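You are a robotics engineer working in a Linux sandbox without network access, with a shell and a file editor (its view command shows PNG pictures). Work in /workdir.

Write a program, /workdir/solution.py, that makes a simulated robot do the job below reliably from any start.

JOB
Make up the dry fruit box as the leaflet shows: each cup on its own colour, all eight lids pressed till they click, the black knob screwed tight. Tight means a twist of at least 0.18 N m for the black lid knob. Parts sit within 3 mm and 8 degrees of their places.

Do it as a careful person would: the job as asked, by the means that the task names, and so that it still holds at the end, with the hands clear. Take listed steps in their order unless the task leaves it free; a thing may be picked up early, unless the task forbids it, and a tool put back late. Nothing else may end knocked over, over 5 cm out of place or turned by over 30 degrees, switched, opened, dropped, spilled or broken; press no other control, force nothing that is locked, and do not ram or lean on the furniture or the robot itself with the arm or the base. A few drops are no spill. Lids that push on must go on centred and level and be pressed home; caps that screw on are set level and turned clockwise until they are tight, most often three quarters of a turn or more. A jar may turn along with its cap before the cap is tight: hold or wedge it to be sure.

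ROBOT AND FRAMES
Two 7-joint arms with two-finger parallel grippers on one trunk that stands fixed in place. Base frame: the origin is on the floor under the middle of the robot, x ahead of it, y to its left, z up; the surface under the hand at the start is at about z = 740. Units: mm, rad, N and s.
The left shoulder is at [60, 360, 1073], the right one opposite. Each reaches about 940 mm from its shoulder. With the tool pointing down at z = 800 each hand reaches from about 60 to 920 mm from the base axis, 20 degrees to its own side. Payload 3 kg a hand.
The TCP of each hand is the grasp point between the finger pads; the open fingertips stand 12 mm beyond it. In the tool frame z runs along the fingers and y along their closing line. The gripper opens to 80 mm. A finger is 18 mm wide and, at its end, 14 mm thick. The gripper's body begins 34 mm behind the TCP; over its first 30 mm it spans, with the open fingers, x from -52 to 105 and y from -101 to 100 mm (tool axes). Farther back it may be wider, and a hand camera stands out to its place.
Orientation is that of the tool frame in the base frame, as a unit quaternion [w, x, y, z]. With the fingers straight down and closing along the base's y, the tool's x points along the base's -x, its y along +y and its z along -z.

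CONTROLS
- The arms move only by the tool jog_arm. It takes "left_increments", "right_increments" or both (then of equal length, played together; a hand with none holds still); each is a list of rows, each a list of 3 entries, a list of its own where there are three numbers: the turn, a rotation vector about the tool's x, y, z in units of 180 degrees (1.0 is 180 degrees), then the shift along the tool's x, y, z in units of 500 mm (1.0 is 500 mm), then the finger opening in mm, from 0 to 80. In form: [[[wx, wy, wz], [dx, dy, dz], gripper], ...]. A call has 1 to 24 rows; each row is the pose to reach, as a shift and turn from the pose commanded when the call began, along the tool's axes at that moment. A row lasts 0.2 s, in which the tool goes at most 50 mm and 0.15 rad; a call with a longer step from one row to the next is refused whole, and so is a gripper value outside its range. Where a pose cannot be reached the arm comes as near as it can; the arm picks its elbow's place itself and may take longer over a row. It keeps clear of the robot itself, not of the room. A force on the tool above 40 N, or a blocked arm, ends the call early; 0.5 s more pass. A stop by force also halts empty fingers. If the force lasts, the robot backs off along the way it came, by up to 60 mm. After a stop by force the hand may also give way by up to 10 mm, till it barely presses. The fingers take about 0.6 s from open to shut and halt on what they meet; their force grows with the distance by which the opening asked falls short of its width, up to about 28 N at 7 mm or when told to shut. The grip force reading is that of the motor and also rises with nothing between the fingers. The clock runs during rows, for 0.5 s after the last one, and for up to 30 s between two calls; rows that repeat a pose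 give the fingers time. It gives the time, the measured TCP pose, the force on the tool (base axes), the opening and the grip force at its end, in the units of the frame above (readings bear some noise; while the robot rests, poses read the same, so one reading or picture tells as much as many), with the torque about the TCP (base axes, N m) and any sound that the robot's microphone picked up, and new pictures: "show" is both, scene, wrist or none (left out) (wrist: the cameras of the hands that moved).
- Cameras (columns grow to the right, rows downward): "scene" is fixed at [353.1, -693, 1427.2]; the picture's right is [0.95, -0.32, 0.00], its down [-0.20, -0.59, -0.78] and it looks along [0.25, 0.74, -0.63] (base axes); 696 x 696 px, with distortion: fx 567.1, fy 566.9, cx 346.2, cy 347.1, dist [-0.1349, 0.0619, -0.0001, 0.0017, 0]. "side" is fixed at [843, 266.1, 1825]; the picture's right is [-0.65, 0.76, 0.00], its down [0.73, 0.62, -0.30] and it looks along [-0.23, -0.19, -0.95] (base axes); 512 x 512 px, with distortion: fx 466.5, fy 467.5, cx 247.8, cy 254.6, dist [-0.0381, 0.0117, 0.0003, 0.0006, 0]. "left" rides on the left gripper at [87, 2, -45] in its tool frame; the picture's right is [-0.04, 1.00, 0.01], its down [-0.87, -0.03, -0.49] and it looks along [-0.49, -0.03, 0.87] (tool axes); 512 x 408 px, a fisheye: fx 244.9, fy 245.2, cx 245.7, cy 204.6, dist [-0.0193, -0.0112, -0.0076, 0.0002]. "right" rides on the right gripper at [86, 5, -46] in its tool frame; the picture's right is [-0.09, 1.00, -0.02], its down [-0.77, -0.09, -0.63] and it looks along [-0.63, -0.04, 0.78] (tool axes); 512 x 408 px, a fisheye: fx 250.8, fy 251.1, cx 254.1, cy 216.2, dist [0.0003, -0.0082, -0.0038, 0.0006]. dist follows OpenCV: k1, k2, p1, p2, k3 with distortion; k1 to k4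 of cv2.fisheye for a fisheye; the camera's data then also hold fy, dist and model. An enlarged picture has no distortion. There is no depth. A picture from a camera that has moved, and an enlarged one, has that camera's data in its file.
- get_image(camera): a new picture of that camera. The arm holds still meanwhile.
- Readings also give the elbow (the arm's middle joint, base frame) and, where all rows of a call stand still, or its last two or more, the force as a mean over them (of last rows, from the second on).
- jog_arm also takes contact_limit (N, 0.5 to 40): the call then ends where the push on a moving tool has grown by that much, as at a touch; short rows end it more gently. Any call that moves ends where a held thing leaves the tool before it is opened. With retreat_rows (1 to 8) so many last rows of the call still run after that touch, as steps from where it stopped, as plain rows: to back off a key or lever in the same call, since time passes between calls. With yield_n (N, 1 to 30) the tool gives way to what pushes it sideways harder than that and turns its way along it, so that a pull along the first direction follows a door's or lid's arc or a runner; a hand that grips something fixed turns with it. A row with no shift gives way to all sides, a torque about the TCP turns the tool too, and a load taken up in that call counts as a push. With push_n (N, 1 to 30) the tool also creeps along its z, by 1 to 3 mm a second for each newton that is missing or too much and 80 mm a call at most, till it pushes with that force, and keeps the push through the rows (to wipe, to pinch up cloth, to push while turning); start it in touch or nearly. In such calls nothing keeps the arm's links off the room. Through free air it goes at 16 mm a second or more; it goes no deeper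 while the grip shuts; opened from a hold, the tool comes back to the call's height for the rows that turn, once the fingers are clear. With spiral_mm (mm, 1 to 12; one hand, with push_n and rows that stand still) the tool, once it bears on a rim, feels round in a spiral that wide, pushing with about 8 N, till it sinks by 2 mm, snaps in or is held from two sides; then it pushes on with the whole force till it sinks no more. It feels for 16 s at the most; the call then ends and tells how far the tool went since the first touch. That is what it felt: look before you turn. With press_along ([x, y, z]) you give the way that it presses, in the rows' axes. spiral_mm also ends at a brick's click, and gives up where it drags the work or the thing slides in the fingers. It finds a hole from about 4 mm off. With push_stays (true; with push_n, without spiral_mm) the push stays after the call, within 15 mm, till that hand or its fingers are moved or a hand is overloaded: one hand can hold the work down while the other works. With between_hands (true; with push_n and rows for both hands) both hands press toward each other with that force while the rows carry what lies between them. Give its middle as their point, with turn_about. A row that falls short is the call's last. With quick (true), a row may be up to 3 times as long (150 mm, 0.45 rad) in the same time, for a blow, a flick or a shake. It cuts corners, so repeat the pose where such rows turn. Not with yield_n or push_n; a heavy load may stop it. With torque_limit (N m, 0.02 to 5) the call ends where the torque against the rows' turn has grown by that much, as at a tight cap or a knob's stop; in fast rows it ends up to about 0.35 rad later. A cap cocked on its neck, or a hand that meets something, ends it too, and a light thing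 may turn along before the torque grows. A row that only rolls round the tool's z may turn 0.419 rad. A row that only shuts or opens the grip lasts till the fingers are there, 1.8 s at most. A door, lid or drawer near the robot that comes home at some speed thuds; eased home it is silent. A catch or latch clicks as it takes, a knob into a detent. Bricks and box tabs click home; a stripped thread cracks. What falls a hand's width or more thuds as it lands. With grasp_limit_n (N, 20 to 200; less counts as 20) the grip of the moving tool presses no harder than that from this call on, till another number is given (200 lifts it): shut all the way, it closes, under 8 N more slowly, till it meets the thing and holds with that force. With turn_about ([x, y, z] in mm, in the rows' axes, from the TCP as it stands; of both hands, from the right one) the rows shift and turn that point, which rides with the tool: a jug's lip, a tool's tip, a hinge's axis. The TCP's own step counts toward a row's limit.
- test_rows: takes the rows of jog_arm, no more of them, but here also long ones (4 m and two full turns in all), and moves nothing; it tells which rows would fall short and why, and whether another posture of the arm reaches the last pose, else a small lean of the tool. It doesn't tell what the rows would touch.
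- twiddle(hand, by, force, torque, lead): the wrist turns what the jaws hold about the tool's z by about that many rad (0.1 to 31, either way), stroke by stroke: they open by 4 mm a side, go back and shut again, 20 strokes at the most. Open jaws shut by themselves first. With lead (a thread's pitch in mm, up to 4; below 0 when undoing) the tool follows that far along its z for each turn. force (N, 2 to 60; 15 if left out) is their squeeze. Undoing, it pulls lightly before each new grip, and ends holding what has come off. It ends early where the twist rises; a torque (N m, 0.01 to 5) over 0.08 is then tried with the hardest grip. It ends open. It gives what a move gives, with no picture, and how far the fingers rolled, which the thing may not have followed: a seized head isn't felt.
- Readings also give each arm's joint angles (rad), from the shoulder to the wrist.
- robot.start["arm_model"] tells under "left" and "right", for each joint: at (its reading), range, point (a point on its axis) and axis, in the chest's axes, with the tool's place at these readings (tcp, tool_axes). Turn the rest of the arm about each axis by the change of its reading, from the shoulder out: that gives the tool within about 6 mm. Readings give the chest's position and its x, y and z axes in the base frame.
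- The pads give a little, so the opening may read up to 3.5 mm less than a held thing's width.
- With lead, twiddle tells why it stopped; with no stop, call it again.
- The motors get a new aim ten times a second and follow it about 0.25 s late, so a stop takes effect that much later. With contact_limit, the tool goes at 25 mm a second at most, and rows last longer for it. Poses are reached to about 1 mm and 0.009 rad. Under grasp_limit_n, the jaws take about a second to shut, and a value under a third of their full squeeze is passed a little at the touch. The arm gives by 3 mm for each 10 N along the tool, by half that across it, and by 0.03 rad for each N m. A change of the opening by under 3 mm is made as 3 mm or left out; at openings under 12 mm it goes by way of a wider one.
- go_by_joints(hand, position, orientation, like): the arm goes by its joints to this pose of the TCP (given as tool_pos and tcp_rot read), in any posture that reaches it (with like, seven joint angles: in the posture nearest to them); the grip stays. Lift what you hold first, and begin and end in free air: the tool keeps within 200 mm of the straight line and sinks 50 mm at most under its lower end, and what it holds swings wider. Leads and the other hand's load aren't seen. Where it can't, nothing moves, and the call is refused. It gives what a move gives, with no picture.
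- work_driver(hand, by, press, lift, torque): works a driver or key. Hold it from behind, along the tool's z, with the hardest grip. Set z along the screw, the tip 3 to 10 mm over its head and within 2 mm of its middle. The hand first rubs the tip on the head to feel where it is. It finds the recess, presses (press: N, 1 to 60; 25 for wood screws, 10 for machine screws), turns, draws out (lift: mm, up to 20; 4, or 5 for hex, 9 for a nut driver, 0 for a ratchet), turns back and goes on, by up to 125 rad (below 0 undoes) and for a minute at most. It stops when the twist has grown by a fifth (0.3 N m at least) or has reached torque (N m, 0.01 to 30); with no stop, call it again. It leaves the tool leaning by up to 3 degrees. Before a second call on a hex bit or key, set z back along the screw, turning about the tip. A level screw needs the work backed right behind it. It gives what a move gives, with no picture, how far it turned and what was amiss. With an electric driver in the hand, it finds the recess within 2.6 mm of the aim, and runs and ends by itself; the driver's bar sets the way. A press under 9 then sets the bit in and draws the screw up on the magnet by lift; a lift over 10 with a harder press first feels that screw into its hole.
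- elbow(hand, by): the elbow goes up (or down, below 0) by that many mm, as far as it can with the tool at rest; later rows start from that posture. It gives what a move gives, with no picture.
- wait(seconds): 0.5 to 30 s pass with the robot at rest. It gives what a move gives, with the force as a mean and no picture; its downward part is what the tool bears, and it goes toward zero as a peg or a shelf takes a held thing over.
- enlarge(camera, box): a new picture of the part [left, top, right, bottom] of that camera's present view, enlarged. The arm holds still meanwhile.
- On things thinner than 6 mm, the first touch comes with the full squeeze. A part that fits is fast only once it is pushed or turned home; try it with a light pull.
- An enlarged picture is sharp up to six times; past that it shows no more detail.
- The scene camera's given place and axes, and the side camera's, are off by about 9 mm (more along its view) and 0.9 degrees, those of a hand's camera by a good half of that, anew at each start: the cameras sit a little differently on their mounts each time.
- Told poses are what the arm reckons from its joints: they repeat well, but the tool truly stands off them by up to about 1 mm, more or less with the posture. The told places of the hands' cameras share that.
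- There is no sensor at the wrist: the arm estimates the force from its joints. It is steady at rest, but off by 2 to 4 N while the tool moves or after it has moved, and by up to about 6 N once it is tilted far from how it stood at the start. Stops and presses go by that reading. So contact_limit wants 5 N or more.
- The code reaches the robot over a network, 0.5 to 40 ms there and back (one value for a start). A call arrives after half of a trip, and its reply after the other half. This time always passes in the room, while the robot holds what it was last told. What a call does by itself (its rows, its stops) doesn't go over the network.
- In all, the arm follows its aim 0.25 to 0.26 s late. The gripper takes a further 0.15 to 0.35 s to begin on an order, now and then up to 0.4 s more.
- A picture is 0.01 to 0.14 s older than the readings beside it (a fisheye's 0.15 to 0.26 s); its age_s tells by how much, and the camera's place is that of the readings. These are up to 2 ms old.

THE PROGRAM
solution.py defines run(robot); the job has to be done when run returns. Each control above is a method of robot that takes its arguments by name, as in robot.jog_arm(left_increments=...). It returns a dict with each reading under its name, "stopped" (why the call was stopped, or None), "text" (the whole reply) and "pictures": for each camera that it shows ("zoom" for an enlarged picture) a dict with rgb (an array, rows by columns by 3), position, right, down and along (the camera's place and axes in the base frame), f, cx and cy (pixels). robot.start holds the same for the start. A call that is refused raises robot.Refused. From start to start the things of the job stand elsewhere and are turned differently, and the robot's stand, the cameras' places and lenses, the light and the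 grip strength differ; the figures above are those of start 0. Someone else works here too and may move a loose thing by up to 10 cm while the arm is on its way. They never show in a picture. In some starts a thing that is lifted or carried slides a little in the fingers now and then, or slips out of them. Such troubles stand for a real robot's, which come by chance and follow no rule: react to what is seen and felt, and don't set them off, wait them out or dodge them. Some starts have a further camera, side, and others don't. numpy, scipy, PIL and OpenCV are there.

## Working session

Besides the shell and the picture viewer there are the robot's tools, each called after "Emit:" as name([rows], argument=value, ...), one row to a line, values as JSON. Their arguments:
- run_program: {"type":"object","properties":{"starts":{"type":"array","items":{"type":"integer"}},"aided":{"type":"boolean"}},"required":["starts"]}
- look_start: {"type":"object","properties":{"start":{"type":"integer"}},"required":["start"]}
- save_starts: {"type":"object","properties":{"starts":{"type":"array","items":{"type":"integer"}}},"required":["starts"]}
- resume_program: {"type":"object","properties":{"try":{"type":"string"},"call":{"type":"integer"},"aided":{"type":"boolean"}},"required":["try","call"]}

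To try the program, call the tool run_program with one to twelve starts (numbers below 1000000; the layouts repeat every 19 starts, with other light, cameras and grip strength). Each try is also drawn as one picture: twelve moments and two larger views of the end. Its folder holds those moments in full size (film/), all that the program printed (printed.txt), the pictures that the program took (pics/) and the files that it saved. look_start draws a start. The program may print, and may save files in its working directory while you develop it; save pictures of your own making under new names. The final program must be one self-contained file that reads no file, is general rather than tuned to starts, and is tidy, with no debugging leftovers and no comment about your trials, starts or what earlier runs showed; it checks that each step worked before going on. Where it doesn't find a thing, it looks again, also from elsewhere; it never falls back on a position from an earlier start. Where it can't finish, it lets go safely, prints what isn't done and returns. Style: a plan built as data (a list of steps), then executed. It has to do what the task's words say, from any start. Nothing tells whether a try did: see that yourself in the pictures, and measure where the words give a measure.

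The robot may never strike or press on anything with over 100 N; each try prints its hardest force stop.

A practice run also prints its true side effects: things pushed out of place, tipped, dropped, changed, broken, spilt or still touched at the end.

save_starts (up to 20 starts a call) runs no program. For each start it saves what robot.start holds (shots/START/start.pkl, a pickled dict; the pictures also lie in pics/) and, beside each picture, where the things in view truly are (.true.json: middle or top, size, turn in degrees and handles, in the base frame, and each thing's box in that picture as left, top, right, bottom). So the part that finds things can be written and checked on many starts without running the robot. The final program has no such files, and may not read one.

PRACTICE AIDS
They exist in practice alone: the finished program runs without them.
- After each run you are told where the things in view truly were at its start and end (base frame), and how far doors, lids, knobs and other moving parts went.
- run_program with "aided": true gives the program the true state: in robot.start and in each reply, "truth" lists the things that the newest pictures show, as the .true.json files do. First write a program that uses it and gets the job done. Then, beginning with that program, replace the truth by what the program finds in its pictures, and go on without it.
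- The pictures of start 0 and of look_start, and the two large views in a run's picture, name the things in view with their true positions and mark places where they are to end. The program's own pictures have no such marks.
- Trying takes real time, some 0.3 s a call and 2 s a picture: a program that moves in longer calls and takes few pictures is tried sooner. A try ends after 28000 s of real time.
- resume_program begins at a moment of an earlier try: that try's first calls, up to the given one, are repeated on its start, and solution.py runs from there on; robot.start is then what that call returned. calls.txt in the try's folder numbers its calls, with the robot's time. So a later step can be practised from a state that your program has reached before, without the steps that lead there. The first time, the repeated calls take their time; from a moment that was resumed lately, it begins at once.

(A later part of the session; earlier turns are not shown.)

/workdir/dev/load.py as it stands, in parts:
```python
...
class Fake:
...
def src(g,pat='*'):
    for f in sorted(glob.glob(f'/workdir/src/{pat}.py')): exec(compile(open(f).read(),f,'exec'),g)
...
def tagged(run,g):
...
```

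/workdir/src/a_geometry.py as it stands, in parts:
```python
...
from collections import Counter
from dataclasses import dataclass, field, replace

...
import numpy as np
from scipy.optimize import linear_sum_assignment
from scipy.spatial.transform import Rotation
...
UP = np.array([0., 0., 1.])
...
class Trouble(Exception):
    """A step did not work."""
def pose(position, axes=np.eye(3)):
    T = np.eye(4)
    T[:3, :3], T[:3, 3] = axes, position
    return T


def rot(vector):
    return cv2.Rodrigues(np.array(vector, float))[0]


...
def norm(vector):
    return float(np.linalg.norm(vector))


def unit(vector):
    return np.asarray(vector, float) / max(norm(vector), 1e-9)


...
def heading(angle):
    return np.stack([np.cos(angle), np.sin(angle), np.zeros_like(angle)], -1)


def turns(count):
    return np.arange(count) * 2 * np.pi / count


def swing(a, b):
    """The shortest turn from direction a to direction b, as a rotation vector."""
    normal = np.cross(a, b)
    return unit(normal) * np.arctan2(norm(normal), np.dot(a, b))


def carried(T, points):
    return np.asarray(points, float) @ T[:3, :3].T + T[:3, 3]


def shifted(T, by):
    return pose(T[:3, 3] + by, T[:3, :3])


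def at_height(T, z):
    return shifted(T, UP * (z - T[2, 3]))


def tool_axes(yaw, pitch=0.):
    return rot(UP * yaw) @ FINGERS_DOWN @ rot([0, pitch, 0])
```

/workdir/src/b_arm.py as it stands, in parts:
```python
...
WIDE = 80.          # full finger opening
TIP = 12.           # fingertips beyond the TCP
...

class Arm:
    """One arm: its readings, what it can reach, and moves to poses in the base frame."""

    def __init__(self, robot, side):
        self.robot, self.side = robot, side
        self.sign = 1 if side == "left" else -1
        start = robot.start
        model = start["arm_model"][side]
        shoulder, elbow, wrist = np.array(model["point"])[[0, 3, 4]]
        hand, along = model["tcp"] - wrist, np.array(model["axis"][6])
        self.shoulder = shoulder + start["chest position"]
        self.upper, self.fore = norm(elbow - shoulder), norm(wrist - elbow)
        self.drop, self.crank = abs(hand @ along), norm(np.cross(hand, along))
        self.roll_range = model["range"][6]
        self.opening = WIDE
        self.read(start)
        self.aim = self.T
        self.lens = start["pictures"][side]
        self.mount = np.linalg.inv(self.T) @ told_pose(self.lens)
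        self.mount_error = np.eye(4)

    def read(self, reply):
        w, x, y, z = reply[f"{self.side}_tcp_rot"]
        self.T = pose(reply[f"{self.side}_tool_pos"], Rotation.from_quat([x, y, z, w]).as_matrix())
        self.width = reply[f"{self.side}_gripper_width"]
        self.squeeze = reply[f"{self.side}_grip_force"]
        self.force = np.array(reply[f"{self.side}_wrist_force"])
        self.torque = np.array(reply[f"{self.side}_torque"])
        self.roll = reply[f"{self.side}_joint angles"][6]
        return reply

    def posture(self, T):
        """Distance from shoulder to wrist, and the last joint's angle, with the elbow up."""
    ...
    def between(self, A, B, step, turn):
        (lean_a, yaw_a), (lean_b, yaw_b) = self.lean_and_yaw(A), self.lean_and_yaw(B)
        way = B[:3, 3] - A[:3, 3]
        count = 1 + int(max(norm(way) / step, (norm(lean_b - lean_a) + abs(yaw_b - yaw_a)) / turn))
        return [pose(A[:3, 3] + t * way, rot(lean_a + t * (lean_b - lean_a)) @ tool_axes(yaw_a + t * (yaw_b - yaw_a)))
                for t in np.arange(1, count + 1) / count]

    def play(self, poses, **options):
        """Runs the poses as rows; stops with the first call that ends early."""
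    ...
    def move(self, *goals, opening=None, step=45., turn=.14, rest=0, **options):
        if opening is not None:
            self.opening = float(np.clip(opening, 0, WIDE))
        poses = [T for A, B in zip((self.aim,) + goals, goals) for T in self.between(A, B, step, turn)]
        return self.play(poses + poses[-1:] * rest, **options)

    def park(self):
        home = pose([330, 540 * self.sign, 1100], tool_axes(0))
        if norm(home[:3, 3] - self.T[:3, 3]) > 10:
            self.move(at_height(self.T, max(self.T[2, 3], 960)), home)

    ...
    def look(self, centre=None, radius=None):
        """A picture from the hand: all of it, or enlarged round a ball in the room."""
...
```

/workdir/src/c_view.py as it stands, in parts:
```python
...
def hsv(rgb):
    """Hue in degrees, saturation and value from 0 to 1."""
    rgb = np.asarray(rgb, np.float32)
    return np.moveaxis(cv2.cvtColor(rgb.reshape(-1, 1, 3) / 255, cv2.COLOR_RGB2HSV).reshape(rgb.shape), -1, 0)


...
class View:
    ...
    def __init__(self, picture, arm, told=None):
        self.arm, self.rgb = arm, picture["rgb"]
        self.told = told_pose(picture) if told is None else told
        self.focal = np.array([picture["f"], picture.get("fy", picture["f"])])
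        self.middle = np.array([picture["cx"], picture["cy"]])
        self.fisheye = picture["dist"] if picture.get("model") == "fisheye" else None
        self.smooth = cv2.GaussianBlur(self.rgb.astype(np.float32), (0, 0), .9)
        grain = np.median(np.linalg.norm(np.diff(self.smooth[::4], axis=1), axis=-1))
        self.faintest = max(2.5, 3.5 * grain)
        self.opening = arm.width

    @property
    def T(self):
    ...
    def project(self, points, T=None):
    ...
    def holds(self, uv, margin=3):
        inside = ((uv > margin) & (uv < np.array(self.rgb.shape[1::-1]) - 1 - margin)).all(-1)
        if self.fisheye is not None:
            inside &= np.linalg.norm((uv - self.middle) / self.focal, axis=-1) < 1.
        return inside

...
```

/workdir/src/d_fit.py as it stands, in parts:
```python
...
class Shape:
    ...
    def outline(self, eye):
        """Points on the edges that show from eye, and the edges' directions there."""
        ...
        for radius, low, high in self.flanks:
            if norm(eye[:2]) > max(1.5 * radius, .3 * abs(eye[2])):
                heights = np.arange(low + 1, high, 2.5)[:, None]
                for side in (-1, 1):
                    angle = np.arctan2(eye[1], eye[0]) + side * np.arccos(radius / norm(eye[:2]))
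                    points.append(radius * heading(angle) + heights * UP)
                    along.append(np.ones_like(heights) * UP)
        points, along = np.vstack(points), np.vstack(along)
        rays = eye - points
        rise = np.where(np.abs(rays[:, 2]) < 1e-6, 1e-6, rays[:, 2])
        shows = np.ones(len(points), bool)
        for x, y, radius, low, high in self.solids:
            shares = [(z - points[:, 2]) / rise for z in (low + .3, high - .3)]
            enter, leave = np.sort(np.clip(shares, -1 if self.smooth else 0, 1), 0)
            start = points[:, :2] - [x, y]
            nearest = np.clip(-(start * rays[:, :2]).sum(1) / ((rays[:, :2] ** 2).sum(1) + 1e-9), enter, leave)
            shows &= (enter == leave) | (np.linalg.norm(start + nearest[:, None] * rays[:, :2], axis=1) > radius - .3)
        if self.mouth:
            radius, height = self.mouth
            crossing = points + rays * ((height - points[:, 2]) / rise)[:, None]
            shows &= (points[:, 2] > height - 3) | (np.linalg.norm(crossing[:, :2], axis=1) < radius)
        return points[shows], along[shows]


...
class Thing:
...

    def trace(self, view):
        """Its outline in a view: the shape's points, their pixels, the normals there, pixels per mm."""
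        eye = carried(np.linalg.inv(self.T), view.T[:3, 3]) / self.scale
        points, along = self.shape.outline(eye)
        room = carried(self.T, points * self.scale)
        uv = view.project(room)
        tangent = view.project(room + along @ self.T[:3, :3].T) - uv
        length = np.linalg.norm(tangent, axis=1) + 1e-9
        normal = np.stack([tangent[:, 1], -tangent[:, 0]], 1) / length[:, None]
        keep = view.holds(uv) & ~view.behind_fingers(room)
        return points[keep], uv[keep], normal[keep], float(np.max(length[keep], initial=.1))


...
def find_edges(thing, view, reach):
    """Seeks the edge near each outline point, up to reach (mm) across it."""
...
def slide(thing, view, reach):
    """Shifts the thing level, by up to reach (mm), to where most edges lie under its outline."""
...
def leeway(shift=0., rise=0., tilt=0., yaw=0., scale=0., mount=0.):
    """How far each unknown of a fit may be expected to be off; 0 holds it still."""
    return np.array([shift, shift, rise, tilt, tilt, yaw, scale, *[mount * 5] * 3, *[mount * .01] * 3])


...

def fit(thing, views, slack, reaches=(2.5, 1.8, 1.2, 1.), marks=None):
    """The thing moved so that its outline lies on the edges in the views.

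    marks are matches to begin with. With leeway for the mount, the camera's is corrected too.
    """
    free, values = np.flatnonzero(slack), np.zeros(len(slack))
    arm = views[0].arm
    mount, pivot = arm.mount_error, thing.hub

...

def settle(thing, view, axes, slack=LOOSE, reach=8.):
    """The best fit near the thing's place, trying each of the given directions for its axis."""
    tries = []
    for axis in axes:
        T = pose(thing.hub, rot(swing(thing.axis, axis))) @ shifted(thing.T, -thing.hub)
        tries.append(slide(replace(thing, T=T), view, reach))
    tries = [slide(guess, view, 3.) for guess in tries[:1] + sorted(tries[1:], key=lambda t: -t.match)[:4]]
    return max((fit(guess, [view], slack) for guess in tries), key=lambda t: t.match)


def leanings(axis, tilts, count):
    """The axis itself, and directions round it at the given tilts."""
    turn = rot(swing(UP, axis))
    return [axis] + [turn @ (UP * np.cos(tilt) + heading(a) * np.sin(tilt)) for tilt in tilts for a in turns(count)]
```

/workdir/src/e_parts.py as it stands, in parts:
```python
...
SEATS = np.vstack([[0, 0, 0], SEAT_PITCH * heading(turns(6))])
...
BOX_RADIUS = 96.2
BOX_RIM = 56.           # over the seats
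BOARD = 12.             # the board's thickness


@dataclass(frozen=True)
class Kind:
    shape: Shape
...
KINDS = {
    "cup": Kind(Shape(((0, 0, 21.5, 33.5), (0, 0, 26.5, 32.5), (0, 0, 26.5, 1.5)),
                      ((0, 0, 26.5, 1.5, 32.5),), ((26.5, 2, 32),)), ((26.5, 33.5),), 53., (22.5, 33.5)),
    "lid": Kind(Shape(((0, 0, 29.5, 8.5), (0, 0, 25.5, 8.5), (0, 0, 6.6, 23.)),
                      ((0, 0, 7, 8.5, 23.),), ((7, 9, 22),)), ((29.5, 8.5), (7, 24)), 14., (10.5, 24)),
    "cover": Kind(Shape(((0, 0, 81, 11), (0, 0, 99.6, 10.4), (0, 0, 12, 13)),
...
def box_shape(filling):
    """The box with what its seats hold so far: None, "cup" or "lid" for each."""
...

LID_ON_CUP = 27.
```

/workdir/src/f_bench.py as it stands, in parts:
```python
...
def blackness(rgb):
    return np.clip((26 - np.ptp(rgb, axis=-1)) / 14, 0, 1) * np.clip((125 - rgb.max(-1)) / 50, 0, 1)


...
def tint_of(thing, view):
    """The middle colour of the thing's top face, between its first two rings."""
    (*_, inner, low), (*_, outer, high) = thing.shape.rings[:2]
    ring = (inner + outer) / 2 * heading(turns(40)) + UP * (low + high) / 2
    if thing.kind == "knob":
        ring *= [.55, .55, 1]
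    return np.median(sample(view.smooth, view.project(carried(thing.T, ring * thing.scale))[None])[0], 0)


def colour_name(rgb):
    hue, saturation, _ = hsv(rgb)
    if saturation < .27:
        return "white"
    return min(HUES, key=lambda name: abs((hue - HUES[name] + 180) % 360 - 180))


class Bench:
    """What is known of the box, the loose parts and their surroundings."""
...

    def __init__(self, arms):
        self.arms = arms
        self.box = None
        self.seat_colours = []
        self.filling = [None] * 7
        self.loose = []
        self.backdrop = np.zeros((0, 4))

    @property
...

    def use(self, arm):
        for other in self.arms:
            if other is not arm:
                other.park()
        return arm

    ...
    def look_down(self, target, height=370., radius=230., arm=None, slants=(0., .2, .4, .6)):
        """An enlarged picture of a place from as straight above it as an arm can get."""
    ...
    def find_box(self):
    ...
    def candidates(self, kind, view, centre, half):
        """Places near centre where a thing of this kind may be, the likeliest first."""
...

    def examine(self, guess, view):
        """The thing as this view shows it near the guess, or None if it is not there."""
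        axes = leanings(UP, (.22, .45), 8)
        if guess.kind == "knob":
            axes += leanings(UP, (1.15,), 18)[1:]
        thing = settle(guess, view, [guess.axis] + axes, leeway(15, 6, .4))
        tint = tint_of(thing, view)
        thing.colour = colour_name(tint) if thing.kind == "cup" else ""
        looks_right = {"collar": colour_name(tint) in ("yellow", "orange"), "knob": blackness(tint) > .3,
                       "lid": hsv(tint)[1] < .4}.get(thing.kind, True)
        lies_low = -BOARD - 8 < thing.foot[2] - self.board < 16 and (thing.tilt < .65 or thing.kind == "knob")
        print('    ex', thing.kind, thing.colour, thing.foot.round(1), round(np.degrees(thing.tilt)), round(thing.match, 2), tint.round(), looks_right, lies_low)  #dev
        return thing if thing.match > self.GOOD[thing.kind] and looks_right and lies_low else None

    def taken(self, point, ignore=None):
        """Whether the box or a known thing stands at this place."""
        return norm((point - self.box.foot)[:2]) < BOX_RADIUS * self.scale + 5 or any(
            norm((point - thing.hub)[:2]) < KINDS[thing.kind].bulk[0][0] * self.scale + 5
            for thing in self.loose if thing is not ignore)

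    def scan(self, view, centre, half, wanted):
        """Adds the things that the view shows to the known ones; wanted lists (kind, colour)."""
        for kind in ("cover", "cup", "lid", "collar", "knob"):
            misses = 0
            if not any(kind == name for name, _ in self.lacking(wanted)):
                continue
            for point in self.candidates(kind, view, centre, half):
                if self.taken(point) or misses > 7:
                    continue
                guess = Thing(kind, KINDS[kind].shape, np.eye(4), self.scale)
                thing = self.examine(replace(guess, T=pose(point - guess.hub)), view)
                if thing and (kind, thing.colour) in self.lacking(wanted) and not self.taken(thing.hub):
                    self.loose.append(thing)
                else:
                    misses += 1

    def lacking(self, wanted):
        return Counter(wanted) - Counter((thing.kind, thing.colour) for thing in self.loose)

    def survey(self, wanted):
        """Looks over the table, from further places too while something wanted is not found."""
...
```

View /workdir/dev/a.png

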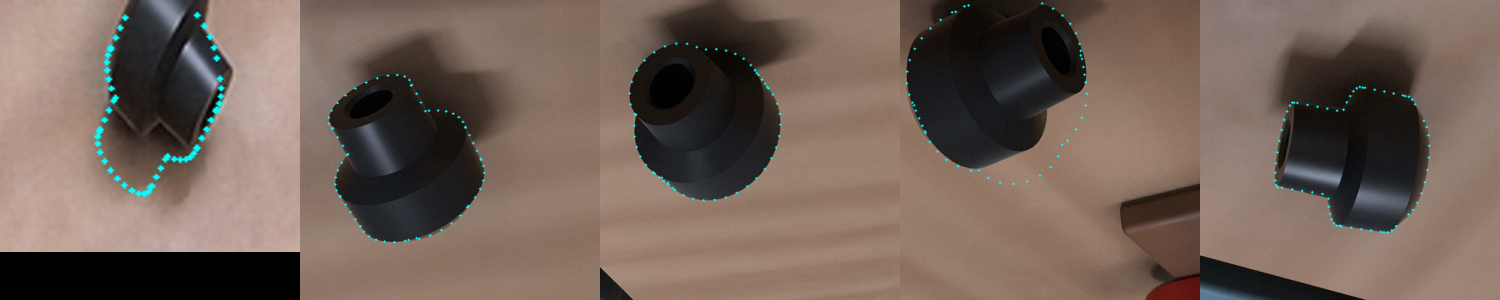

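```bash
cd /workdir && cat > dev/ed.py <<'EOF'
def sub(f,a,b):
    f='/workdir/src/'+f; s=open(f).read(); assert s.count(a)==1,(f,s.count(a),a); open(f,'w').write(s.replace(a,b,1))
def span(f,a,z,b):
    """Replaces from a up to (not including) z; z=None: to the end."""
    f='/workdir/src/'+f; s=open(f).read(); i=s.index(a); j=len(s) if z is None else s.index(z,i+1); open(f,'w').write(s[:i]+b+s[j:])
EOF
cd dev && python3 - <<'EOF'
from ed import *
sub('d_fit.py','''@dataclass(frozen=True)
class Shape:''','''def crosses(points, eye, solids, behind=False):
    """Which lines from the eye to the points (or on behind them) pass through one of the cylinders."""
    rays = eye - points
    rise = np.where(np.abs(rays[:, 2]) < 1e-6, 1e-6, rays[:, 2])
    crossed = np.zeros(len(points), bool)
    for x, y, radius, low, high in solids:
        shares = [(z - points[:, 2]) / rise for z in (low + .3, high - .3)]
        enter, leave = np.sort(np.clip(shares, -1 if behind else 0, 1), 0)
        start = points[:, :2] - [x, y]
        nearest = np.clip(-(start * rays[:, :2]).sum(1) / ((rays[:, :2] ** 2).sum(1) + 1e-9), enter, leave)
        crossed |= (enter < leave) & (np.linalg.norm(start + nearest[:, None] * rays[:, :2], axis=1) < radius - .3)
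    return crossed


@dataclass(frozen=True)
class Shape:''')
span('d_fit.py','''        rays = eye - points
        rise = np.where(np.abs(rays[:, 2]) < 1e-6, 1e-6, rays[:, 2])
        shows''','        return points[shows]','''        shows = ~crosses(points, eye, self.solids, self.smooth)
        if self.mouth:
            radius, height = self.mouth
            crossing = points + (eye - points) * ((height - points[:, 2]) / (eye[2] - points[:, 2]))[:, None]
            shows &= (points[:, 2] > height - 3) | (np.linalg.norm(crossing[:, :2], axis=1) < radius)
''')
sub('d_fit.py','''    def trace(self, view):''','''    def local(self, points):
        return carried(np.linalg.inv(self.T), points) / self.scale

    def turned_to(self, axis):
        return replace(self, T=pose(self.hub, rot(swing(self.axis, axis))) @ shifted(self.T, -self.hub))

    def trace(self, view):''')
sub('d_fit.py','''        eye = carried(np.linalg.inv(self.T), view.T[:3, 3]) / self.scale
        points, along = self.shape.outline(eye)''','''        eye = view.T[:3, 3]
        points, along = self.shape.outline(self.local(eye))''')
sub('d_fit.py','''        return points[keep], uv''','''        if view.held:
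            solids = [(0, 0, radius + 1.5, -1, top + 1) for radius, top in KINDS[view.held.kind].bulk]
            keep &= ~crosses(view.held.local(room), view.held.local(eye), solids)
        return points[keep], uv''')
span('d_fit.py','def settle(','def leanings','''def settle(thing, view, slack, axes=(), reach=8.):
    """The best fit near the thing's place; one of the other directions for its axis has to fit clearly better."""
    smooth = thing.shape.smooth
    others = sorted((slide(thing.turned_to(axis), view, reach) for axis in axes), key=lambda guess: -guess.match)
    guesses = [slide(thing, view, reach)] + others[:None if smooth else 4]
    reaches = (5, 4, 3) * smooth + (2.5, 1.8, 1.2, 1.)
    fits = [fit(slide(guess, view, 3.), [view], slack, reaches) for guess in guesses]
    return max(fits, key=lambda found: found.match + .05 * (found is fits[0]))


''')
span('d_fit.py','def leanings',None,'''def leanings(tilt, count):
    """Directions all round at a tilt from the vertical."""
    return list(UP * np.cos(tilt) + heading(turns(count)) * np.sin(tilt))


''')
span('d_fit.py','LOOSE = ','def fit(','')
sub('c_view.py','''        self.opening = arm.width
''','''        self.opening = arm.width
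        self.held = None    # a thing in the fingers that hides what is behind it
''')
sub('a_geometry.py','''    normal = np.cross(a, b)
''','''    normal = np.cross(a, b) + [1e-9, 0, 0]
''')
sub('a_geometry.py','''def turns(count):''','''def bearing(vector):
    return float(np.arctan2(vector[1], vector[0]))


def turns(count):''')

span('f_bench.py','    def examine(',None,'''    def examine(self, guess, view):
        """The thing as this view shows it near the guess, or None if it is not there."""
        if guess.kind == "knob":
            thing = settle(guess, view, leeway(15, 8, .3, .3), [UP, -UP] + leanings(np.pi / 2, 18), 12.)
        else:
            thing = settle(guess, view, leeway(15, 6, .4), [UP] + leanings(.22, 8) + leanings(.45, 8))
        level = settle(thing.turned_to(UP), view, leeway(15, 6), reach=4.)
        if level.match > thing.match - (.15 if thing.tilt < .1 else .03) and (thing.kind != "cover" or thing.tilt < .02):
            thing = level
        tint = tint_of(thing, view)
        thing.colour = colour_name(tint) if thing.kind == "cup" else ""
        looks_right = {"collar": colour_name(tint) in ("yellow", "orange"), "knob": blackness(tint) > .3,
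                       "lid": hsv(tint)[1] < .4}.get(thing.kind, True)
        lies_low = -BOARD - 8 < lowest(thing) - self.board < 10
        rim = view.project(thing.hub + girth(thing) * heading(turns(12)))
        whole = view.holds(rim).mean() > (.4 if thing.kind == "cover" else .9)
        print('    ex', thing.kind, thing.colour, thing.foot.round(1), round(np.degrees(thing.tilt)), round(thing.match, 2), tint.round(), looks_right, lies_low, whole)  #dev
        return thing if thing.match > self.GOOD[thing.kind] and looks_right and lies_low and whole else None

    def taken(self, point, things):
        """Whether the box or one of the things stands at this place."""
        return self.in_box(point) or any(norm((point - thing.hub)[:2]) < girth(thing) + 5 for thing in things)

    def in_box(self, point):
        return norm((point - self.box.foot)[:2]) < BOX_RADIUS * self.scale + 5

    def scan(self, view, centre, half):
        """Adds the lacking things that the view shows to the known ones."""
        found = []
        for kind in ("cover", "cup", "lid", "collar", "knob"):
            misses = 0
            for point in self.candidates(kind, view, centre, half):
                if misses < 8 and not self.taken(point, self.loose + [thing for thing in found if thing.match > .88]):
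                    guess = self.part(kind, np.eye(4))
                    thing = self.examine(replace(guess, T=pose(point - guess.hub)), view)
                    found += [thing] if thing else []
                    misses += not thing
        for thing in sorted(found, key=lambda thing: -thing.match):
            if (thing.kind, thing.colour) in self.lacking() and not self.taken(thing.hub, self.loose):
                self.loose.append(thing)

    def lacking(self):
        return self.wanted - Counter((thing.kind, thing.colour) for thing in self.loose)

    def survey(self, near=None):
        """Looks over the table, from more and more places while a wanted thing is not found."""
        places = [] if near is None else [(np.array([*near[:2], self.board]), 300, 170)]
        places += [(carried(self.box.T, [-35, y, 0]), 370, 230) for y in (-120, -350, 120, 340)]
        places += [(carried(self.box.T, [x, y, 0]), 290, 160) for y in (460, 230, 0, -230, -460, -600) for x in (-170, 60)]
        for target, height, radius in places:
            if self.lacking():
                with suppress(Trouble):
                    self.scan(self.look_down(target, height, radius), target, 300)

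    def true_up(self, arm):
        """Finds the wrist's axis in its camera's view, by rolling the hand over a part."""
        things = [thing for thing in self.loose if thing.kind in ("cup", "lid") and thing.tilt < .01]
        things.sort(key=lambda thing: abs(norm(thing.foot - arm.shoulder) - 600) + 2 * self.box.local(thing.foot)[0])
        for thing in things[:4]:
            views, marks = [], []
            for roll, height in ((1.2, 165), (1.2, 95), (-.1, 95), (-1.4, 95), (-2.7, 95), (-1.9, 165)):
                axes = tool_axes(bearing(thing.foot - arm.shoulder) + arm.sign * roll)
                self.travel(arm, pose([*thing.foot[:2], self.board + height], axes))
                view = arm.look(thing.hub, 48)
                seen = settle(thing, view, leeway(15, 6))
                print('roll', seen.foot.round(1), round(seen.match, 2))  #dev
                if seen.match < .65:
                    break
                views.append(view)
                marks.append(find_edges(seen, view, 1.)[0])
            else:
                before = arm.mount_error
                seen = fit(thing, views, leeway(5, 1, mount=.5), (1.2, 1), marks)
                print('trued', seen.foot.round(1), round(seen.match, 2), arm.mount_error[:3, 3].round(1), [fit(seen, [v], leeway(15, 6)).foot.round(1).tolist() for v in views])  #dev
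                if seen.match > .65:
                    return
                arm.mount_error = before
        raise Trouble("the pictures from a hand do not agree")

    # -- room to move

    def mark_out(self):
        """Notes where the board surely is, and the line behind which the leaflet and other things stand."""
        rim = self.box.foot + 80 * heading(turns(12))
        level = [thing.foot for thing in self.loose if thing.tilt < .01 and thing.foot[2] > self.board - 5]
        self.area = cv2.convexHull(np.vstack([rim, *level])[:, :2].astype(np.float32))
        self.back = max([BOX_RADIUS + 10] + [self.box.local(thing.hub)[0] + girth(thing) for thing in self.loose]) + 15

    def backdrop(self, points):
        """How high the leaflet may stand at these places."""
        return self.board - BOARD + (self.box.local(points)[:, 0] - self.back) / .6

    def travel(self, arm, goal, held=None):
        """Takes the hand to a pose, over all that stands on the table but no higher than it has to."""
        points = np.vstack(hand_points(arm.width))
        if held:
            points = np.vstack([points, carried(np.linalg.inv(arm.T), underside(held))])
        top = self.box.foot[2] + self.scale * (BOX_RIM + (45 if self.cover else 0))
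        path = [arm.aim] + arm.between(arm.aim, goal, 30 if held else 44, .13)
        heights = []
        for T in path:
            room = carried(T, points)
            over_box = np.linalg.norm((room - self.box.foot)[:, :2], axis=1) < BOX_RADIUS * self.scale + 25
            floor = np.maximum(np.where(over_box, top, self.board + 36), self.backdrop(room)) + 12
            heights.append(T[2, 3] + np.max(floor - room[:, 2]))
        heights = maximum_filter1d(heights, 3)
        heights = np.minimum(np.maximum.accumulate(heights), np.maximum.accumulate(heights[::-1])[::-1])
        if not held:
            heights = np.maximum(heights, [T[2, 3] for T in path])
        reply = self.use(arm).move(*map(at_height, path, heights), goal, opening=None if held else WIDE, rest=1)
        if reply["stopped"] or norm((arm.T - goal)[:3, 3]) > 8:
            raise Trouble(f"the {arm.side} hand did not get to where it was sent: {reply['stopped'] or 'out of reach'}")


''')
sub('f_bench.py','''        self.backdrop = np.zeros((0, 4))
''','''        self.wanted = Counter(wanted)
        self.cover = None
        self.area, self.back = None, np.inf
''')
sub('f_bench.py','def __init__(self, arms):','def __init__(self, arms, wanted):')
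sub('f_bench.py','''    def use(self, arm):''','''    def part(self, kind, T):
        return Thing(kind, KINDS[kind].shape, T, self.scale)

    def use(self, arm):''')
sub('f_bench.py','''    if thing.kind == "knob":
        ring *= [.55, .55, 1]''','''    if thing.kind == "knob":
        ring *= [.55, .55, 1.25]''')
sub('a_geometry.py','from dataclasses import dataclass, field, replace','from contextlib import suppress\nfrom dataclasses import dataclass, replace')
sub('a_geometry.py','from scipy.optimize','from scipy.ndimage import maximum_filter1d\nfrom scipy.optimize')
span('e_parts.py','LID_ON_CUP = 27.',None,'''def girth(thing):
    return KINDS[thing.kind].bulk[0][0] * thing.scale


def underside(thing):
    """Points round the lower and upper edge of the thing's widest part."""
    radius, top = KINDS[thing.kind].bulk[0]
    ring = radius * heading(turns(16))
    return carried(thing.T, np.vstack([ring, ring + UP * top]) * thing.scale)


def lowest(thing):
    return underside(thing)[:, 2].min()


''')
sub('e_parts.py','''BOARD = 12.''','''LID_ON_CUP = 27.        # a lid's foot over its cup's
COVER_ON_BOX = 48.      # the window lid's foot over the seats
WASHER = 13.            # the collar's place over the window lid's foot
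STUD = 33.              # the stud's tip over the window lid's foot
BOARD = 12.''')
sub('b_arm.py','''class Arm:''','''def hand_points(opening):
    """Points on the fingers, and on the hand's body, camera and wrist, in the tool frame."""
    fingers = [(x * (9 + up / 30), side * (opening / 2 + y * (14 + .28 * up)), TIP - up)
               for up in range(0, 46, 4) for x in (-1, 0, 1) for y in (0, .5, 1) for side in (-1, 1)]
    body = [(x, y, z) for x, z in ((-52, -62), (-32, -42), (-22, -34), (0, -34), (22, -34), (32, -42)) for y in range(-102, 103, 17)]
    camera = [(x, y, z) for x, z in ((66, -36), (85, -32), (106, -34)) for y in (-20, 0, 20)]
    wrist = [radius * heading(turns(12)) - UP * back for radius, back in ((55, 110), (60, 160), (80, 215))]
    return np.array(fingers), np.vstack([body, camera, *wrist])


class Arm:''')
sub('b_arm.py','def hand_points','@lru_cache(maxsize=64)\ndef hand_points')
sub('a_geometry.py','from dataclasses import dataclass, replace\n','from dataclasses import dataclass, replace\nfrom functools import lru_cache\n')
sub('b_arm.py','''        return reply

    def posture''','''        self.clicks += "click" in reply["text"]
        return reply

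    def posture''')
sub('b_arm.py','''        self.opening = WIDE
''','''        self.opening = WIDE
        self.clicks = 0
''')
EOF
cat > ../src/g_plan.py <<'EOF'
# ---------------------------------------------------------------- planning how to take and put a part

HOVER = 62.         # the hand's height over a part while it looks at it
DETOUR = 3.         # what it costs to put a part down and take it anew


@dataclass(frozen=True)
class Grip:
    pitch: float    # the fingers' lean against the part's axis
    shift: float    # how far that axis lies off the middle of the pads

    @property
    def cost(self):
        return 4 * min(abs(self.pitch), .5) ** 2 + (self.shift / 5) ** 4

    def tool(self, thing, yaw):
        """The tool's pose on the thing; yaw counts round the thing's axis."""
        low, high = np.array(KINDS[thing.kind].hold) * thing.scale
        height, depth = (low + high) / 2, (high - low) / 2
        if thing.kind in ("lid", "cover", "collar") and abs(self.pitch) < 1:
            height = low + depth * np.cos(self.pitch) + 9 * abs(np.sin(self.pitch))
        axes = rot(swing(UP, thing.axis)) @ tool_axes(yaw, self.pitch)
        return pose(thing.foot + thing.axis * height - axes @ [self.shift, 0, TIP - depth], axes)


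@dataclass
class Stance:
    """A way for a hand to stand at a thing."""
    cost: float
    thing: Thing
    T: np.ndarray
    gap: float      # the room that is left round the hand


@dataclass
class Route:
    cost: float
    arm: Arm = None
    take: Stance = None
    put: Stance = None


def way_out(T):
    """The direction nearest to up in which open fingers leave what is between them."""
    return unit(UP - T[2, 1] * T[:3, 1])


class Planner:
    """Chooses the arm, the grip and, where one reach will not do, a place to put the part down on the way."""

    def __init__(self, bench, thing):
        self.bench, self.thing = bench, thing
        others = [other for other in bench.loose + bench.fitted if other is not thing]
        self.obstacles = np.array([(0, 0, 0, 0)] + [
            (*other.point(top / 2)[:2], other.scale * (radius + top / 2 * np.sin(other.tilt)),
             max(other.point(top)[2], other.foot[2]) + radius * np.sin(other.tilt))
            for other in others for radius, top in KINDS[other.kind].bulk])
        pitches = (.12, .25, .42) + ((1.13, np.pi / 2, 2.72) if thing.tilt > .7 else ())
        shifts = (0, 3, -3, 5, -5) if thing.kind == "cup" and thing.tilt < .7 else (0,)
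        self.grips = [Grip(pitch, shift) for pitch in (0, *pitches, *-np.array(pitches)) for shift in shifts]

    def gap(self, thing, T, opening):
        """The least distance from the hand at the thing to anything else."""
        bench = self.bench
        fingers, body = (carried(T, points) for points in hand_points(opening))
        if fingers[:, 2].min() < lowest(thing) + .5:
            return -np.inf
        points = np.vstack([fingers, body])
        beside = np.linalg.norm(points[:, None, :2] - self.obstacles[:, :2], axis=-1) - self.obstacles[:, 2]
        gaps = np.maximum(beside, 3 * (points[:, 2:] - self.obstacles[:, 3])).min(1)
        local = bench.box.local(points)
        outside = (np.hypot(local[:, 0], local[:, 1]) - BOX_RADIUS) * (-1 if bench.in_box(thing.hub) else 1)
        gaps = np.minimum(gaps, np.maximum(outside - 1.2, local[:, 2] - BOX_RIM))
        gaps = np.minimum(gaps, (points[:, 2] - bench.backdrop(points)) / 2)
        radius, top = KINDS[thing.kind].bulk[0]
        local = thing.local(body)
        own = np.maximum(np.hypot(local[:, 0], local[:, 1]) - radius, np.abs(local[:, 2] - top / 2) - top / 2)
        floor = body[:, 2].min() - min(bench.board, lowest(thing) + 4)
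        return min(gaps[:len(fingers)].min(), gaps[len(fingers):].min() - 5, own.min() - 5, floor - 2)

    def stances(self, thing, taking, grips):
        """The best stance at the thing for each arm and grip that has one."""
        seat = thing.kind == "cup" and self.bench.in_box(thing.hub)
        first = bearing(thing.axis if thing.tilt > .01 else thing.foot - self.bench.box.foot)
        yaws = first + np.concatenate([turns(24)] + [turns(2) + off for off in (-.17, -.08, .08, .17) if seat])
        opening = KINDS[thing.kind].width * thing.scale + (3 if seat else 8)
        table = {}
        for arm, grip in itertools.product(self.bench.arms, grips):
            options = []
            for yaw in yaws if norm(thing.hub - arm.shoulder) < 1000 else ():
                T = grip.tool(thing, yaw)
                if T[2, 2] < -.35 and abs(T[2, 1]) < .2:
                    strain = max(arm.strain(T), arm.strain(shifted(T, UP * HOVER)))
                    options.append((strain + 4 * (1 + T[2, 2]) + 8 * abs(T[2, 1]) + .15 * (1 + T[0, 0]), T))
            best = Stance(np.inf, thing, None, 0)
            for cost, T in sorted(options, key=lambda option: option[0]):
                if cost >= best.cost:
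                    break
                gap = self.gap(thing, T, opening)
                cost += (max(0, 5 - gap) / 3) ** 2 if gap > (-8 if seat else -2.5) else np.inf
                if cost < best.cost:
                    best = Stance(cost, thing, T, gap)
            if best.cost < np.inf:
                table[arm, grip] = best
        return table

    def resting_places(self):
        """The thing as it could be put down on free parts of the board, where both arms reach it best."""
        bench, thing = self.bench, self.thing
        blocks = np.vstack([self.obstacles[:, :3], [*bench.box.foot[:2], BOX_RADIUS * bench.scale + 10]])
        spots = []
        for x, y in itertools.product(range(300, 800, 12), range(-400, 450, 12)):
            room = (np.hypot(blocks[:, 0] - x, blocks[:, 1] - y) - blocks[:, 2]).min() - girth(thing)
            if room > 12 and cv2.pointPolygonTest(bench.area, (x, y), True) > 18:
                spots.append((np.hypot(x - 430, y) - 4 * min(room, 40), x, y))
        chosen = []
        for _, x, y in sorted(spots):
            if len(chosen) < 5 and all(np.hypot(x - a, y - b) > 70 for a, b in chosen):
                chosen.append((x, y))
        places = []
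        for (x, y), axis in itertools.product(chosen, [UP] + (leanings(np.pi / 2, 4) if thing.tilt > .7 else [])):
            place = replace(thing, T=pose([x, y, 0])).turned_to(axis)
            places.append(replace(place, T=shifted(place.T, UP * (bench.board - lowest(place)))))
        return places

    @staticmethod
    def join(takes, puts):
        routes = [Route(take.cost + puts[arm, grip].cost + grip.cost, arm, take, puts[arm, grip])
                  for (arm, grip), take in takes.items() if (arm, grip) in puts]
        return min(routes, key=lambda route: route.cost, default=Route(np.inf))

    def route(self, goal):
        """The first leg of the best way to bring the thing to the goal."""
        takes = self.stances(self.thing, True, self.grips)
        puts = self.stances(goal, False, [grip for grip in self.grips if abs(grip.pitch) < (.01 if goal.kind == "knob" else .5)])
        best = self.join(takes, puts)
        least = min((put.cost + grip.cost for (_, grip), put in puts.items()), default=np.inf)
        if best.cost > least + DETOUR:
            stops = [self.stances(place, True, self.grips) for place in self.resting_places()]
            last = [self.join(stop, puts).cost for stop in stops]
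            for stop, rest in zip(stops, last):
                rest = min([rest] + [self.join(stop, other).cost + DETOUR + cost for other, cost in zip(stops, last)])
                leg = self.join(takes, stop)
                best = min(best, replace(leg, cost=leg.cost + DETOUR + rest), key=lambda route: route.cost)
        return best


EOF
cat > ../src/h_job.py <<'EOF'
# ---------------------------------------------------------------- the job

@dataclass(frozen=True)
class Step:
    kind: str           # the part
    seat: str           # the colour of the seat that it belongs to
    finish: str         # how it is made fast: the name of a method of Job

    @property
    def part(self):
        return self.kind, self.seat if self.kind == "cup" else ""

    def __str__(self):
        return {"cup": f"{self.seat} cup", "lid": f"lid of the {self.seat} cup", "cover": "window lid"}.get(self.kind, self.kind)


LEAFLET = (("red",), ("blue", "yellow"), ("purple", "orange"), ("white", "green"))
PLAN = [Step(kind, seat, finish) for seats in LEAFLET
        for kind, finish in (("cup", "set_in"), ("lid", "click_on")) for seat in seats]
PLAN += [Step("cover", "", "click_on"), Step("collar", "", "slip_on"), Step("knob", "", "screw_on")]


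def brought(thing, goal):
    """The least motion that takes the thing to the goal's place and axis."""
    return pose(goal.foot, rot(swing(thing.axis, goal.axis))) @ pose(-thing.foot)


class Job:
    ATTEMPTS = 3

    def __init__(self, robot):
        self.robot = robot
        self.arms = [Arm(robot, side) for side in ("left", "right")]
        self.bench = Bench(self.arms, [step.part for step in PLAN])
        self.arm = None
        self.load = None        # the thing in the fingers, placed in the tool frame

    @property
    def held(self):
        return replace(self.load, T=self.arm.T @ self.load.T)

    def prepare(self):
        bench = self.bench
        bench.find_box()
        bench.survey()
        bench.mark_out()
        for t in bench.loose: print('FOUND', t.kind, t.colour, t.foot.round(1), round(np.degrees(t.tilt)), round(t.match, 2))  #dev
        print('LACK', bench.lacking())  #dev
        for arm in self.arms:
            bench.true_up(arm)

    # -- where a part belongs

    def place_of(self, step):
        bench = self.bench
        if step.kind == "cup":
            foot = carried(bench.box.T, SEATS[bench.seat_colours.index(step.seat)] * bench.scale)
        elif step.kind == "lid":
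            foot = self.base_of(step).point(LID_ON_CUP)
        elif step.kind == "cover":
            foot = bench.box.point(COVER_ON_BOX)
        else:
            foot = bench.cover.point(WASHER if step.kind == "collar" else STUD - 2)
        return bench.part(step.kind, pose(foot))

    def base_of(self, step):
        if step.kind == "lid":
            return next(thing for thing in self.bench.fitted if (thing.kind, thing.colour) == ("cup", step.seat))
        return self.bench.cover

    def sight(self, step):
        """Measures anew what the part is to go on."""
        bench, arm = self.bench, self.arm
        if step.kind in ("cup", "cover"):
            view = arm.look(bench.box.point(20), 110) if step.kind == "cup" else arm.look()
            view.held = self.held if step.kind == "cup" else None
            seen = settle(replace(bench.box, shape=box_shape(bench.filling)), view, leeway(10, 2, yaw=.1))
            print('sight box', (seen.foot - bench.box.foot).round(1), round(seen.match, 2))  #dev
            if seen.match < .4:
                raise Trouble("the box is not where it was")
            bench.box = seen
        else:
            base = self.base_of(step)
            view = arm.look(base.hub, 42)
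            view.held = self.held
            seen = settle(base, view, leeway(10, 2))
            print('sight', base.kind, (seen.foot - base.foot).round(1), round(seen.match, 2))  #dev
            if seen.match < .5:
                raise Trouble(f"the {base.kind} is not where it was")
            base.T = seen.T

    # -- taking

    def choose(self, step):
        bench = self.bench
        if step.part in bench.lacking():
            bench.survey()
        things = [thing for thing in bench.loose if (thing.kind, thing.colour) == step.part]
        if not things:
            raise Trouble("it is not to be seen")
        for thing in sorted(things, key=lambda thing: norm(thing.foot - bench.box.foot)):
            return thing

    def hover(self, thing, goal):
        """Brings a hand over the thing, and looks; gives the route for the thing as it is seen from there."""
        bench = self.bench
        for _ in range(4):
            route = Planner(bench, thing).route(goal)
            if route.cost == np.inf:
                raise Trouble("no hand can get at it")
            print('route', route.arm.side, round(route.cost, 1), 'final' if route.put.thing is goal else route.put.thing.foot.round(), 'gaps', round(route.take.gap, 1), round(route.put.gap, 1), 'z', route.take.T[:3, 2].round(2), route.put.T[:3, 2].round(2), 'x', route.take.T[:2, 0].round(2), route.put.T[:2, 0].round(2))  #dev
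            self.arm = route.arm
            bench.travel(self.arm, shifted(route.take.T, HOVER * way_out(route.take.T)))
            seen = bench.examine(thing, self.arm.look(thing.hub, girth(thing) + 24))
            if not seen or seen.colour != thing.colour:
                bench.loose.remove(thing)
                bench.survey(thing.hub)
                raise Trouble("it is no longer where it was")
            motion = brought(thing, seen)
            close = norm(seen.hub - thing.hub) < 7 and norm(seen.axis - thing.axis) < .08
            thing.T = seen.T
            if close:
                route.take.T = motion @ route.take.T
                return route
        raise Trouble("the pictures of it do not agree")

    def take(self, thing, stance):
        arm, width = self.arm, KINDS[thing.kind].width * thing.scale
        out = way_out(stance.T)
        top = underside(thing)[:, 2].max() if thing.tilt > .7 else thing.point(KINDS[thing.kind].bulk[-1][1])[2]
        depth = top - carried(stance.T, hand_points(width)[0])[:, 2].min() + 4 + girth(thing) * .3 * (thing.tilt > .1)
        arm.move(shifted(stance.T, depth * out), opening=width + 8 + 2 * np.clip(stance.gap - 2.5, -1.5, 4), step=20, rest=2)
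        if arm.move(stance.T, step=5, contact_limit=7)["stopped"] and norm((arm.T - stance.T)[:3, 3]) > 2:
            raise Trouble("the fingers met something on their way down")
        arm.move(arm.aim, opening=width - 9, rest=4)
        print('grip', round(arm.width - width, 1), (arm.T - stance.T)[:3, 3].round(1))  #dev
        if not -5 < arm.width - width < 2.5:
            raise Trouble("the fingers did not close on it")
        self.load = replace(thing, T=np.linalg.inv(arm.T) @ thing.T)
        self.bench.loose.remove(thing)
        arm.move(shifted(arm.aim, 24 * out), step=8)

    def check_grip(self):
        """Measures how the part sits in the fingers."""
        arm, held = self.arm, self.held
        view = arm.look() if held.kind == "cover" else arm.look(held.hub, girth(held) + 16)
        axes = [rot(arm.T[:3, 1] * angle) @ held.axis for angle in (-.3, -.15, .15, .3)]
        free, kept = settle(held, view, leeway(6, 6, .2), axes), settle(held, view, leeway(6, 6))
        print('in hand', [((t.foot - held.foot) @ arm.T[:3, :3]).round(1) for t in (free, kept)], np.degrees(swing(held.axis, free.axis) @ arm.T[:3, :3]).round(1), round(free.match, 2), round(kept.match, 2), 'foot', carried(np.linalg.inv(arm.T), kept.foot).round(1))  #dev
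        seen = free if free.match > kept.match + .08 else kept
        if seen.match < .45:
            raise Trouble("it does not sit in the fingers as it should")
        self.load = replace(seen, T=np.linalg.inv(arm.T) @ seen.T)

    def let_go(self, spare=8.):
        """Opens the fingers and draws the hand back; gives the thing as it was left."""
        arm, thing = self.arm, self.held
        arm.move(arm.aim, opening=KINDS[thing.kind].width * thing.scale + spare, rest=4)
        self.load = None
        out = way_out(arm.aim)
        arm.move(shifted(arm.aim, 8 * out), shifted(arm.aim, 20 * out), shifted(arm.aim, HOVER * out), step=22)
        arm.move(arm.aim, opening=WIDE)
        return thing

    def lower(self, goal, start, beyond=1.):
        """Lowers the part to the goal, feeling its way from start mm above; gives how far it stayed short."""
        arm = self.arm
        T = brought(self.held, goal) @ arm.T
        arm.move(at_height(T, arm.aim[2, 3]), shifted(T, UP * start), step=15, rest=1)
        miss = (self.held.foot - goal.foot) * [1, 1, 0]
        reply = arm.move(shifted(T, UP * (start - 1) - miss), shifted(T, -UP * beyond - miss), step=2, contact_limit=6)
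        print('lower', miss.round(1), (self.held.foot - goal.foot).round(1), reply['stopped'])  #dev
        return self.held.foot[2] - goal.foot[2]

    def fetch(self, step):
        """Ends with the step's part in the fingers, over its place."""
        thing = self.choose(step)
        for _ in range(4):
            goal = self.place_of(step)
            route = self.hover(thing, goal)
            self.take(thing, route.take)
            final = route.put.thing is goal
            rise = {"cup": 72, "lid": 55, "cover": 30, "collar": 50, "knob": 35}[step.kind] if final else 48
            self.bench.travel(self.arm, shifted(route.put.T, UP * rise * self.bench.scale), self.held)
            self.check_grip()
            if final:
                return
            self.lower(route.put.thing, 6, 2.5)
            thing = self.let_go()
            self.bench.loose.append(thing)
        raise Trouble("it cannot be brought to its place")

    # -- making parts fast

    def press(self, force, rows, **options):
        arm = self.arm
        reply = arm.play([arm.aim] * rows, push_n=force, press_along=(-arm.aim[2, :3]).tolist(), **options)
        arm.aim = arm.T
        return reply

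    def set_in(self, goal):
        self.lower(goal, 16)
        return self.let_go(3.)

    def click_on(self, goal):
        clicks = self.arm.clicks
        self.lower(goal, 12)
        self.press(28, 12)
        print('pressed', (self.held.foot - goal.foot).round(1))  #dev
        if self.arm.clicks == clicks:
            self.press(28, 6, spiral_mm=3)
            print('pressed', (self.held.foot - goal.foot).round(1))  #dev
        return self.let_go()

    def slip_on(self, goal):
        if self.lower(goal, 25) > 3:
            self.press(8, 6, spiral_mm=3)
            print('pressed', (self.held.foot - goal.foot).round(1))  #dev
        return self.let_go()

    def screw_on(self, goal):
        arm = self.arm
        self.lower(goal, 8, 6)
        for _ in range(2):
            arm.read(self.robot.twiddle(hand=arm.side, by=25, force=20, torque=.24, lead=2))
            arm.aim = arm.T
        return self.let_go()

    def do(self, step):
        bench = self.bench
        self.fetch(step)
        self.sight(step)
        goal = self.place_of(step)
        left = getattr(self, step.finish)(goal)
        view = self.arm.look() if step.kind == "cover" else self.arm.look(left.hub, girth(left) + 20)
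        seen = settle(left, view, leeway(6, 6, .2))
        print('PLACED', step, (seen.foot - goal.foot).round(1), round(np.degrees(seen.tilt), 1), round(seen.match, 2))  #dev
        seen = settle(seen.turned_to(UP), view, leeway(6, 6))
        bench.fitted.append(seen)
        bench.wanted -= Counter([step.part])
        if step.seat:
            bench.filling[bench.seat_colours.index(step.seat)] = step.kind
        if step.kind == "cover":
            bench.cover = seen


def run(robot):
    job = Job(robot)
    job.prepare()
    for step in PLAN:
        print('STEP', step)  #dev
        job.do(step)
    for arm in job.arms:
        arm.park()
EOF
python3 - <<'EOF'
from ed import *
sub('f_bench.py','''        self.loose = []
''','''        self.loose, self.fitted = [], []
''')
EOF
cat > build.sh <<'EOF'
#!/bin/sh
cd /workdir
if [ "$1" = final ]; then cat src/[a-z]_*.py | grep -v '#dev$' > solution.py; else cat src/[a-z]_*.py dev/rec.py > solution.py; fi
python3 -m py_compile solution.py && wc -l solution.py; rm -rf __pycache__
EOF
chmod +x build.sh; ./build.sh
cat > g8.py <<'EOF'
from load import *
src(globals())
import time,io,contextlib
for run in ('007_start5','007_start3'):
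    rec,A,V=tagged(run,globals()); job=Job(Fake(rec)); job.arms=list(A.values()); b=job.bench; b.arms=job.arms
    it=iter(V); b.look_down=lambda *a,**k: next(it)
    for a in A.values():
        a.move=lambda *x,**k: None; a.look=lambda *x,**k: next(it)
    t0=time.time()
    with contextlib.redirect_stdout(io.StringIO()):
        b.find_box()
        try: b.survey()
        except StopIteration: pass
    b.mark_out(); print(run,b.lacking(),time.time()-t0,b.back)
    for step in PLAN:
        try: t=job.choose(step)
        except BaseException as e: print(step,'none'); continue
        t0=time.time(); goal=job.place_of(step); route=Planner(b,t).route(goal)
        if route.arm:
            G=np.linalg.inv(route.put.T)@route.put.thing.T
            print(step,t.foot.round(),round(np.degrees(t.tilt)),round(t.match,2), route.arm.side, round(route.cost, 1), 'final' if route.put.thing is goal else route.put.thing.foot.round(), 'gaps', round(route.take.gap, 1), round(route.put.gap, 1),'pitch',G[0,2].round(2),'x',carried(G,[0,0,28*b.scale])[0].round(1),round(time.time()-t0,1))
        else: print(step,'no route')
        b.loose.remove(t); goal.colour=t.colour; b.fitted.append(goal); b.wanted-=Counter([step.part])
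        if step.kind=='cover': b.cover=goal
EOF
python3 g8.py
```

```text
1315 solution.py
007_start5 Counter() 12.782119750976562 140.82209592463823
red cup [717. 301. 764.] 0 0.92 left 0.0 final gaps 9.5 7.8 pitch 0.0 x 0.0 1.0
lid of the red cup [821. 255. 763.] 0 0.99 left 0.4 final gaps 5.2 11.4 pitch 0.0 x 0.0 0.1
blue cup [564. 126. 762.] 0 0.93 left 0.1 final gaps 29.3 6.8 pitch -0.12 x -0.0 0.9
yellow cup [ 706. -198.  760.] 0 0.94 right 4.1 [588. 116. 761.] gaps 14.6 30.7 pitch 0.0 x 0.0 2.8
lid of the blue cup [603. 206. 764.] 0 0.94 left 0.1 final gaps 17.5 11.4 pitch -0.12 x -1.1 0.1
lid of the yellow cup [742. -26. 762.] 0 0.99 left 0.9 final gaps 7.1 6.9 pitch -0.12 x -1.1 0.2
purple cup [ 741. -116.  758.] 0 0.86 left 2.9 final gaps 25.3 2.3 pitch 0.25 x 0.0 1.1
orange cup [ 844. -235.  758.] 0 0.97 right 4.3 [588. 188. 761.] gaps 24.6 29.3 pitch -0.12 x -0.0 2.8
lid of the purple cup [605.  13. 763.] 0 0.82 left 0.0 final gaps 16.6 5.7 pitch -0.0 x -0.0 0.2
lid of the orange cup [815. -52. 762.] 0 0.91 right 1.6 final gaps 6.7 6.2 pitch 0.25 x 2.0 0.1
white cup [ 735. -278.  749.] 0 0.92 right 4.5 [588. 116. 761.] gaps 32.4 32.4 pitch 0.0 x 0.0 2.7
green cup [619. 402. 763.] 0 0.75 left 6.2 final gaps 17.6 -1.8 pitch 0.0 x -5.0 1.0
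lid of the white cup [619. 332. 764.] 0 0.92 left 0.0 final gaps 27.8 5.7 pitch -0.0 x -0.0 0.1
lid of the green cup [597. 476. 763.] 0 0.92 left 0.0 final gaps 45.4 5.7 pitch 0.0 x 0.0 0.1
window lid [757. 434. 760.] 0 0.96 left 0.0 final gaps 44.8 32.8 pitch 0.0 x 0.0 0.1
collar [553. -92. 757.] 6 0.7 left 0.2 final gaps 32.9 10.0 pitch 0.0 x 0.0 0.1
knob [ 574. -191.  754.] 0 1.0 left 0.0 final gaps 25.4 25.4 pitch 0.0 x 0.0 0.1
007_start3 Counter({('lid', ''): 1, ('collar', ''): 1}) 12.664609670639038 150.35591143108175
red cup [ 718. -176.  746.] 0 0.81 right 0.0 final gaps 28.2 5.7 pitch 0.0 x 0.0 1.2
lid of the red cup none
blue cup [372. 468. 744.] 0 0.95 left 0.8 final gaps 28.2 5.7 pitch -0.0 x 0.0 1.1
yellow cup [ 506. -276.  742.] 11 1.0 right 1.0 final gaps 25.4 2.9 pitch 0.12 x -0.0 1.2
lid of the blue cup none
lid of the yellow cup none
purple cup [ 442. -146.  745.] 0 0.92 right 0.7 final gaps 25.4 2.9 pitch 0.12 x 0.0 1.2
orange cup [ 584. -145.  743.] 0 0.94 left 0.6 final gaps 25.4 2.9 pitch 0.12 x -0.0 1.3
lid of the purple cup none
lid of the orange cup none
white cup [ 655. -135.  745.] 0 0.9 right 0.7 final gaps 25.4 2.9 pitch -0.12 x 0.0 1.2
green cup [417.  43. 745.] 0 0.85 left 2.3 final gaps 12.9 1.6 pitch 0.0 x -5.0 1.3
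lid of the white cup none
lid of the green cup none
window lid [547. 426. 743.] 0 0.96 left 0.0 final gaps 40.7 40.7 pitch 0.0 x 0.0 0.1
collar none
knob [613. 269. 741.] 6 0.68 left 0.4 final gaps 9.1 21.2 pitch 0.0 x 0.0 0.1
```

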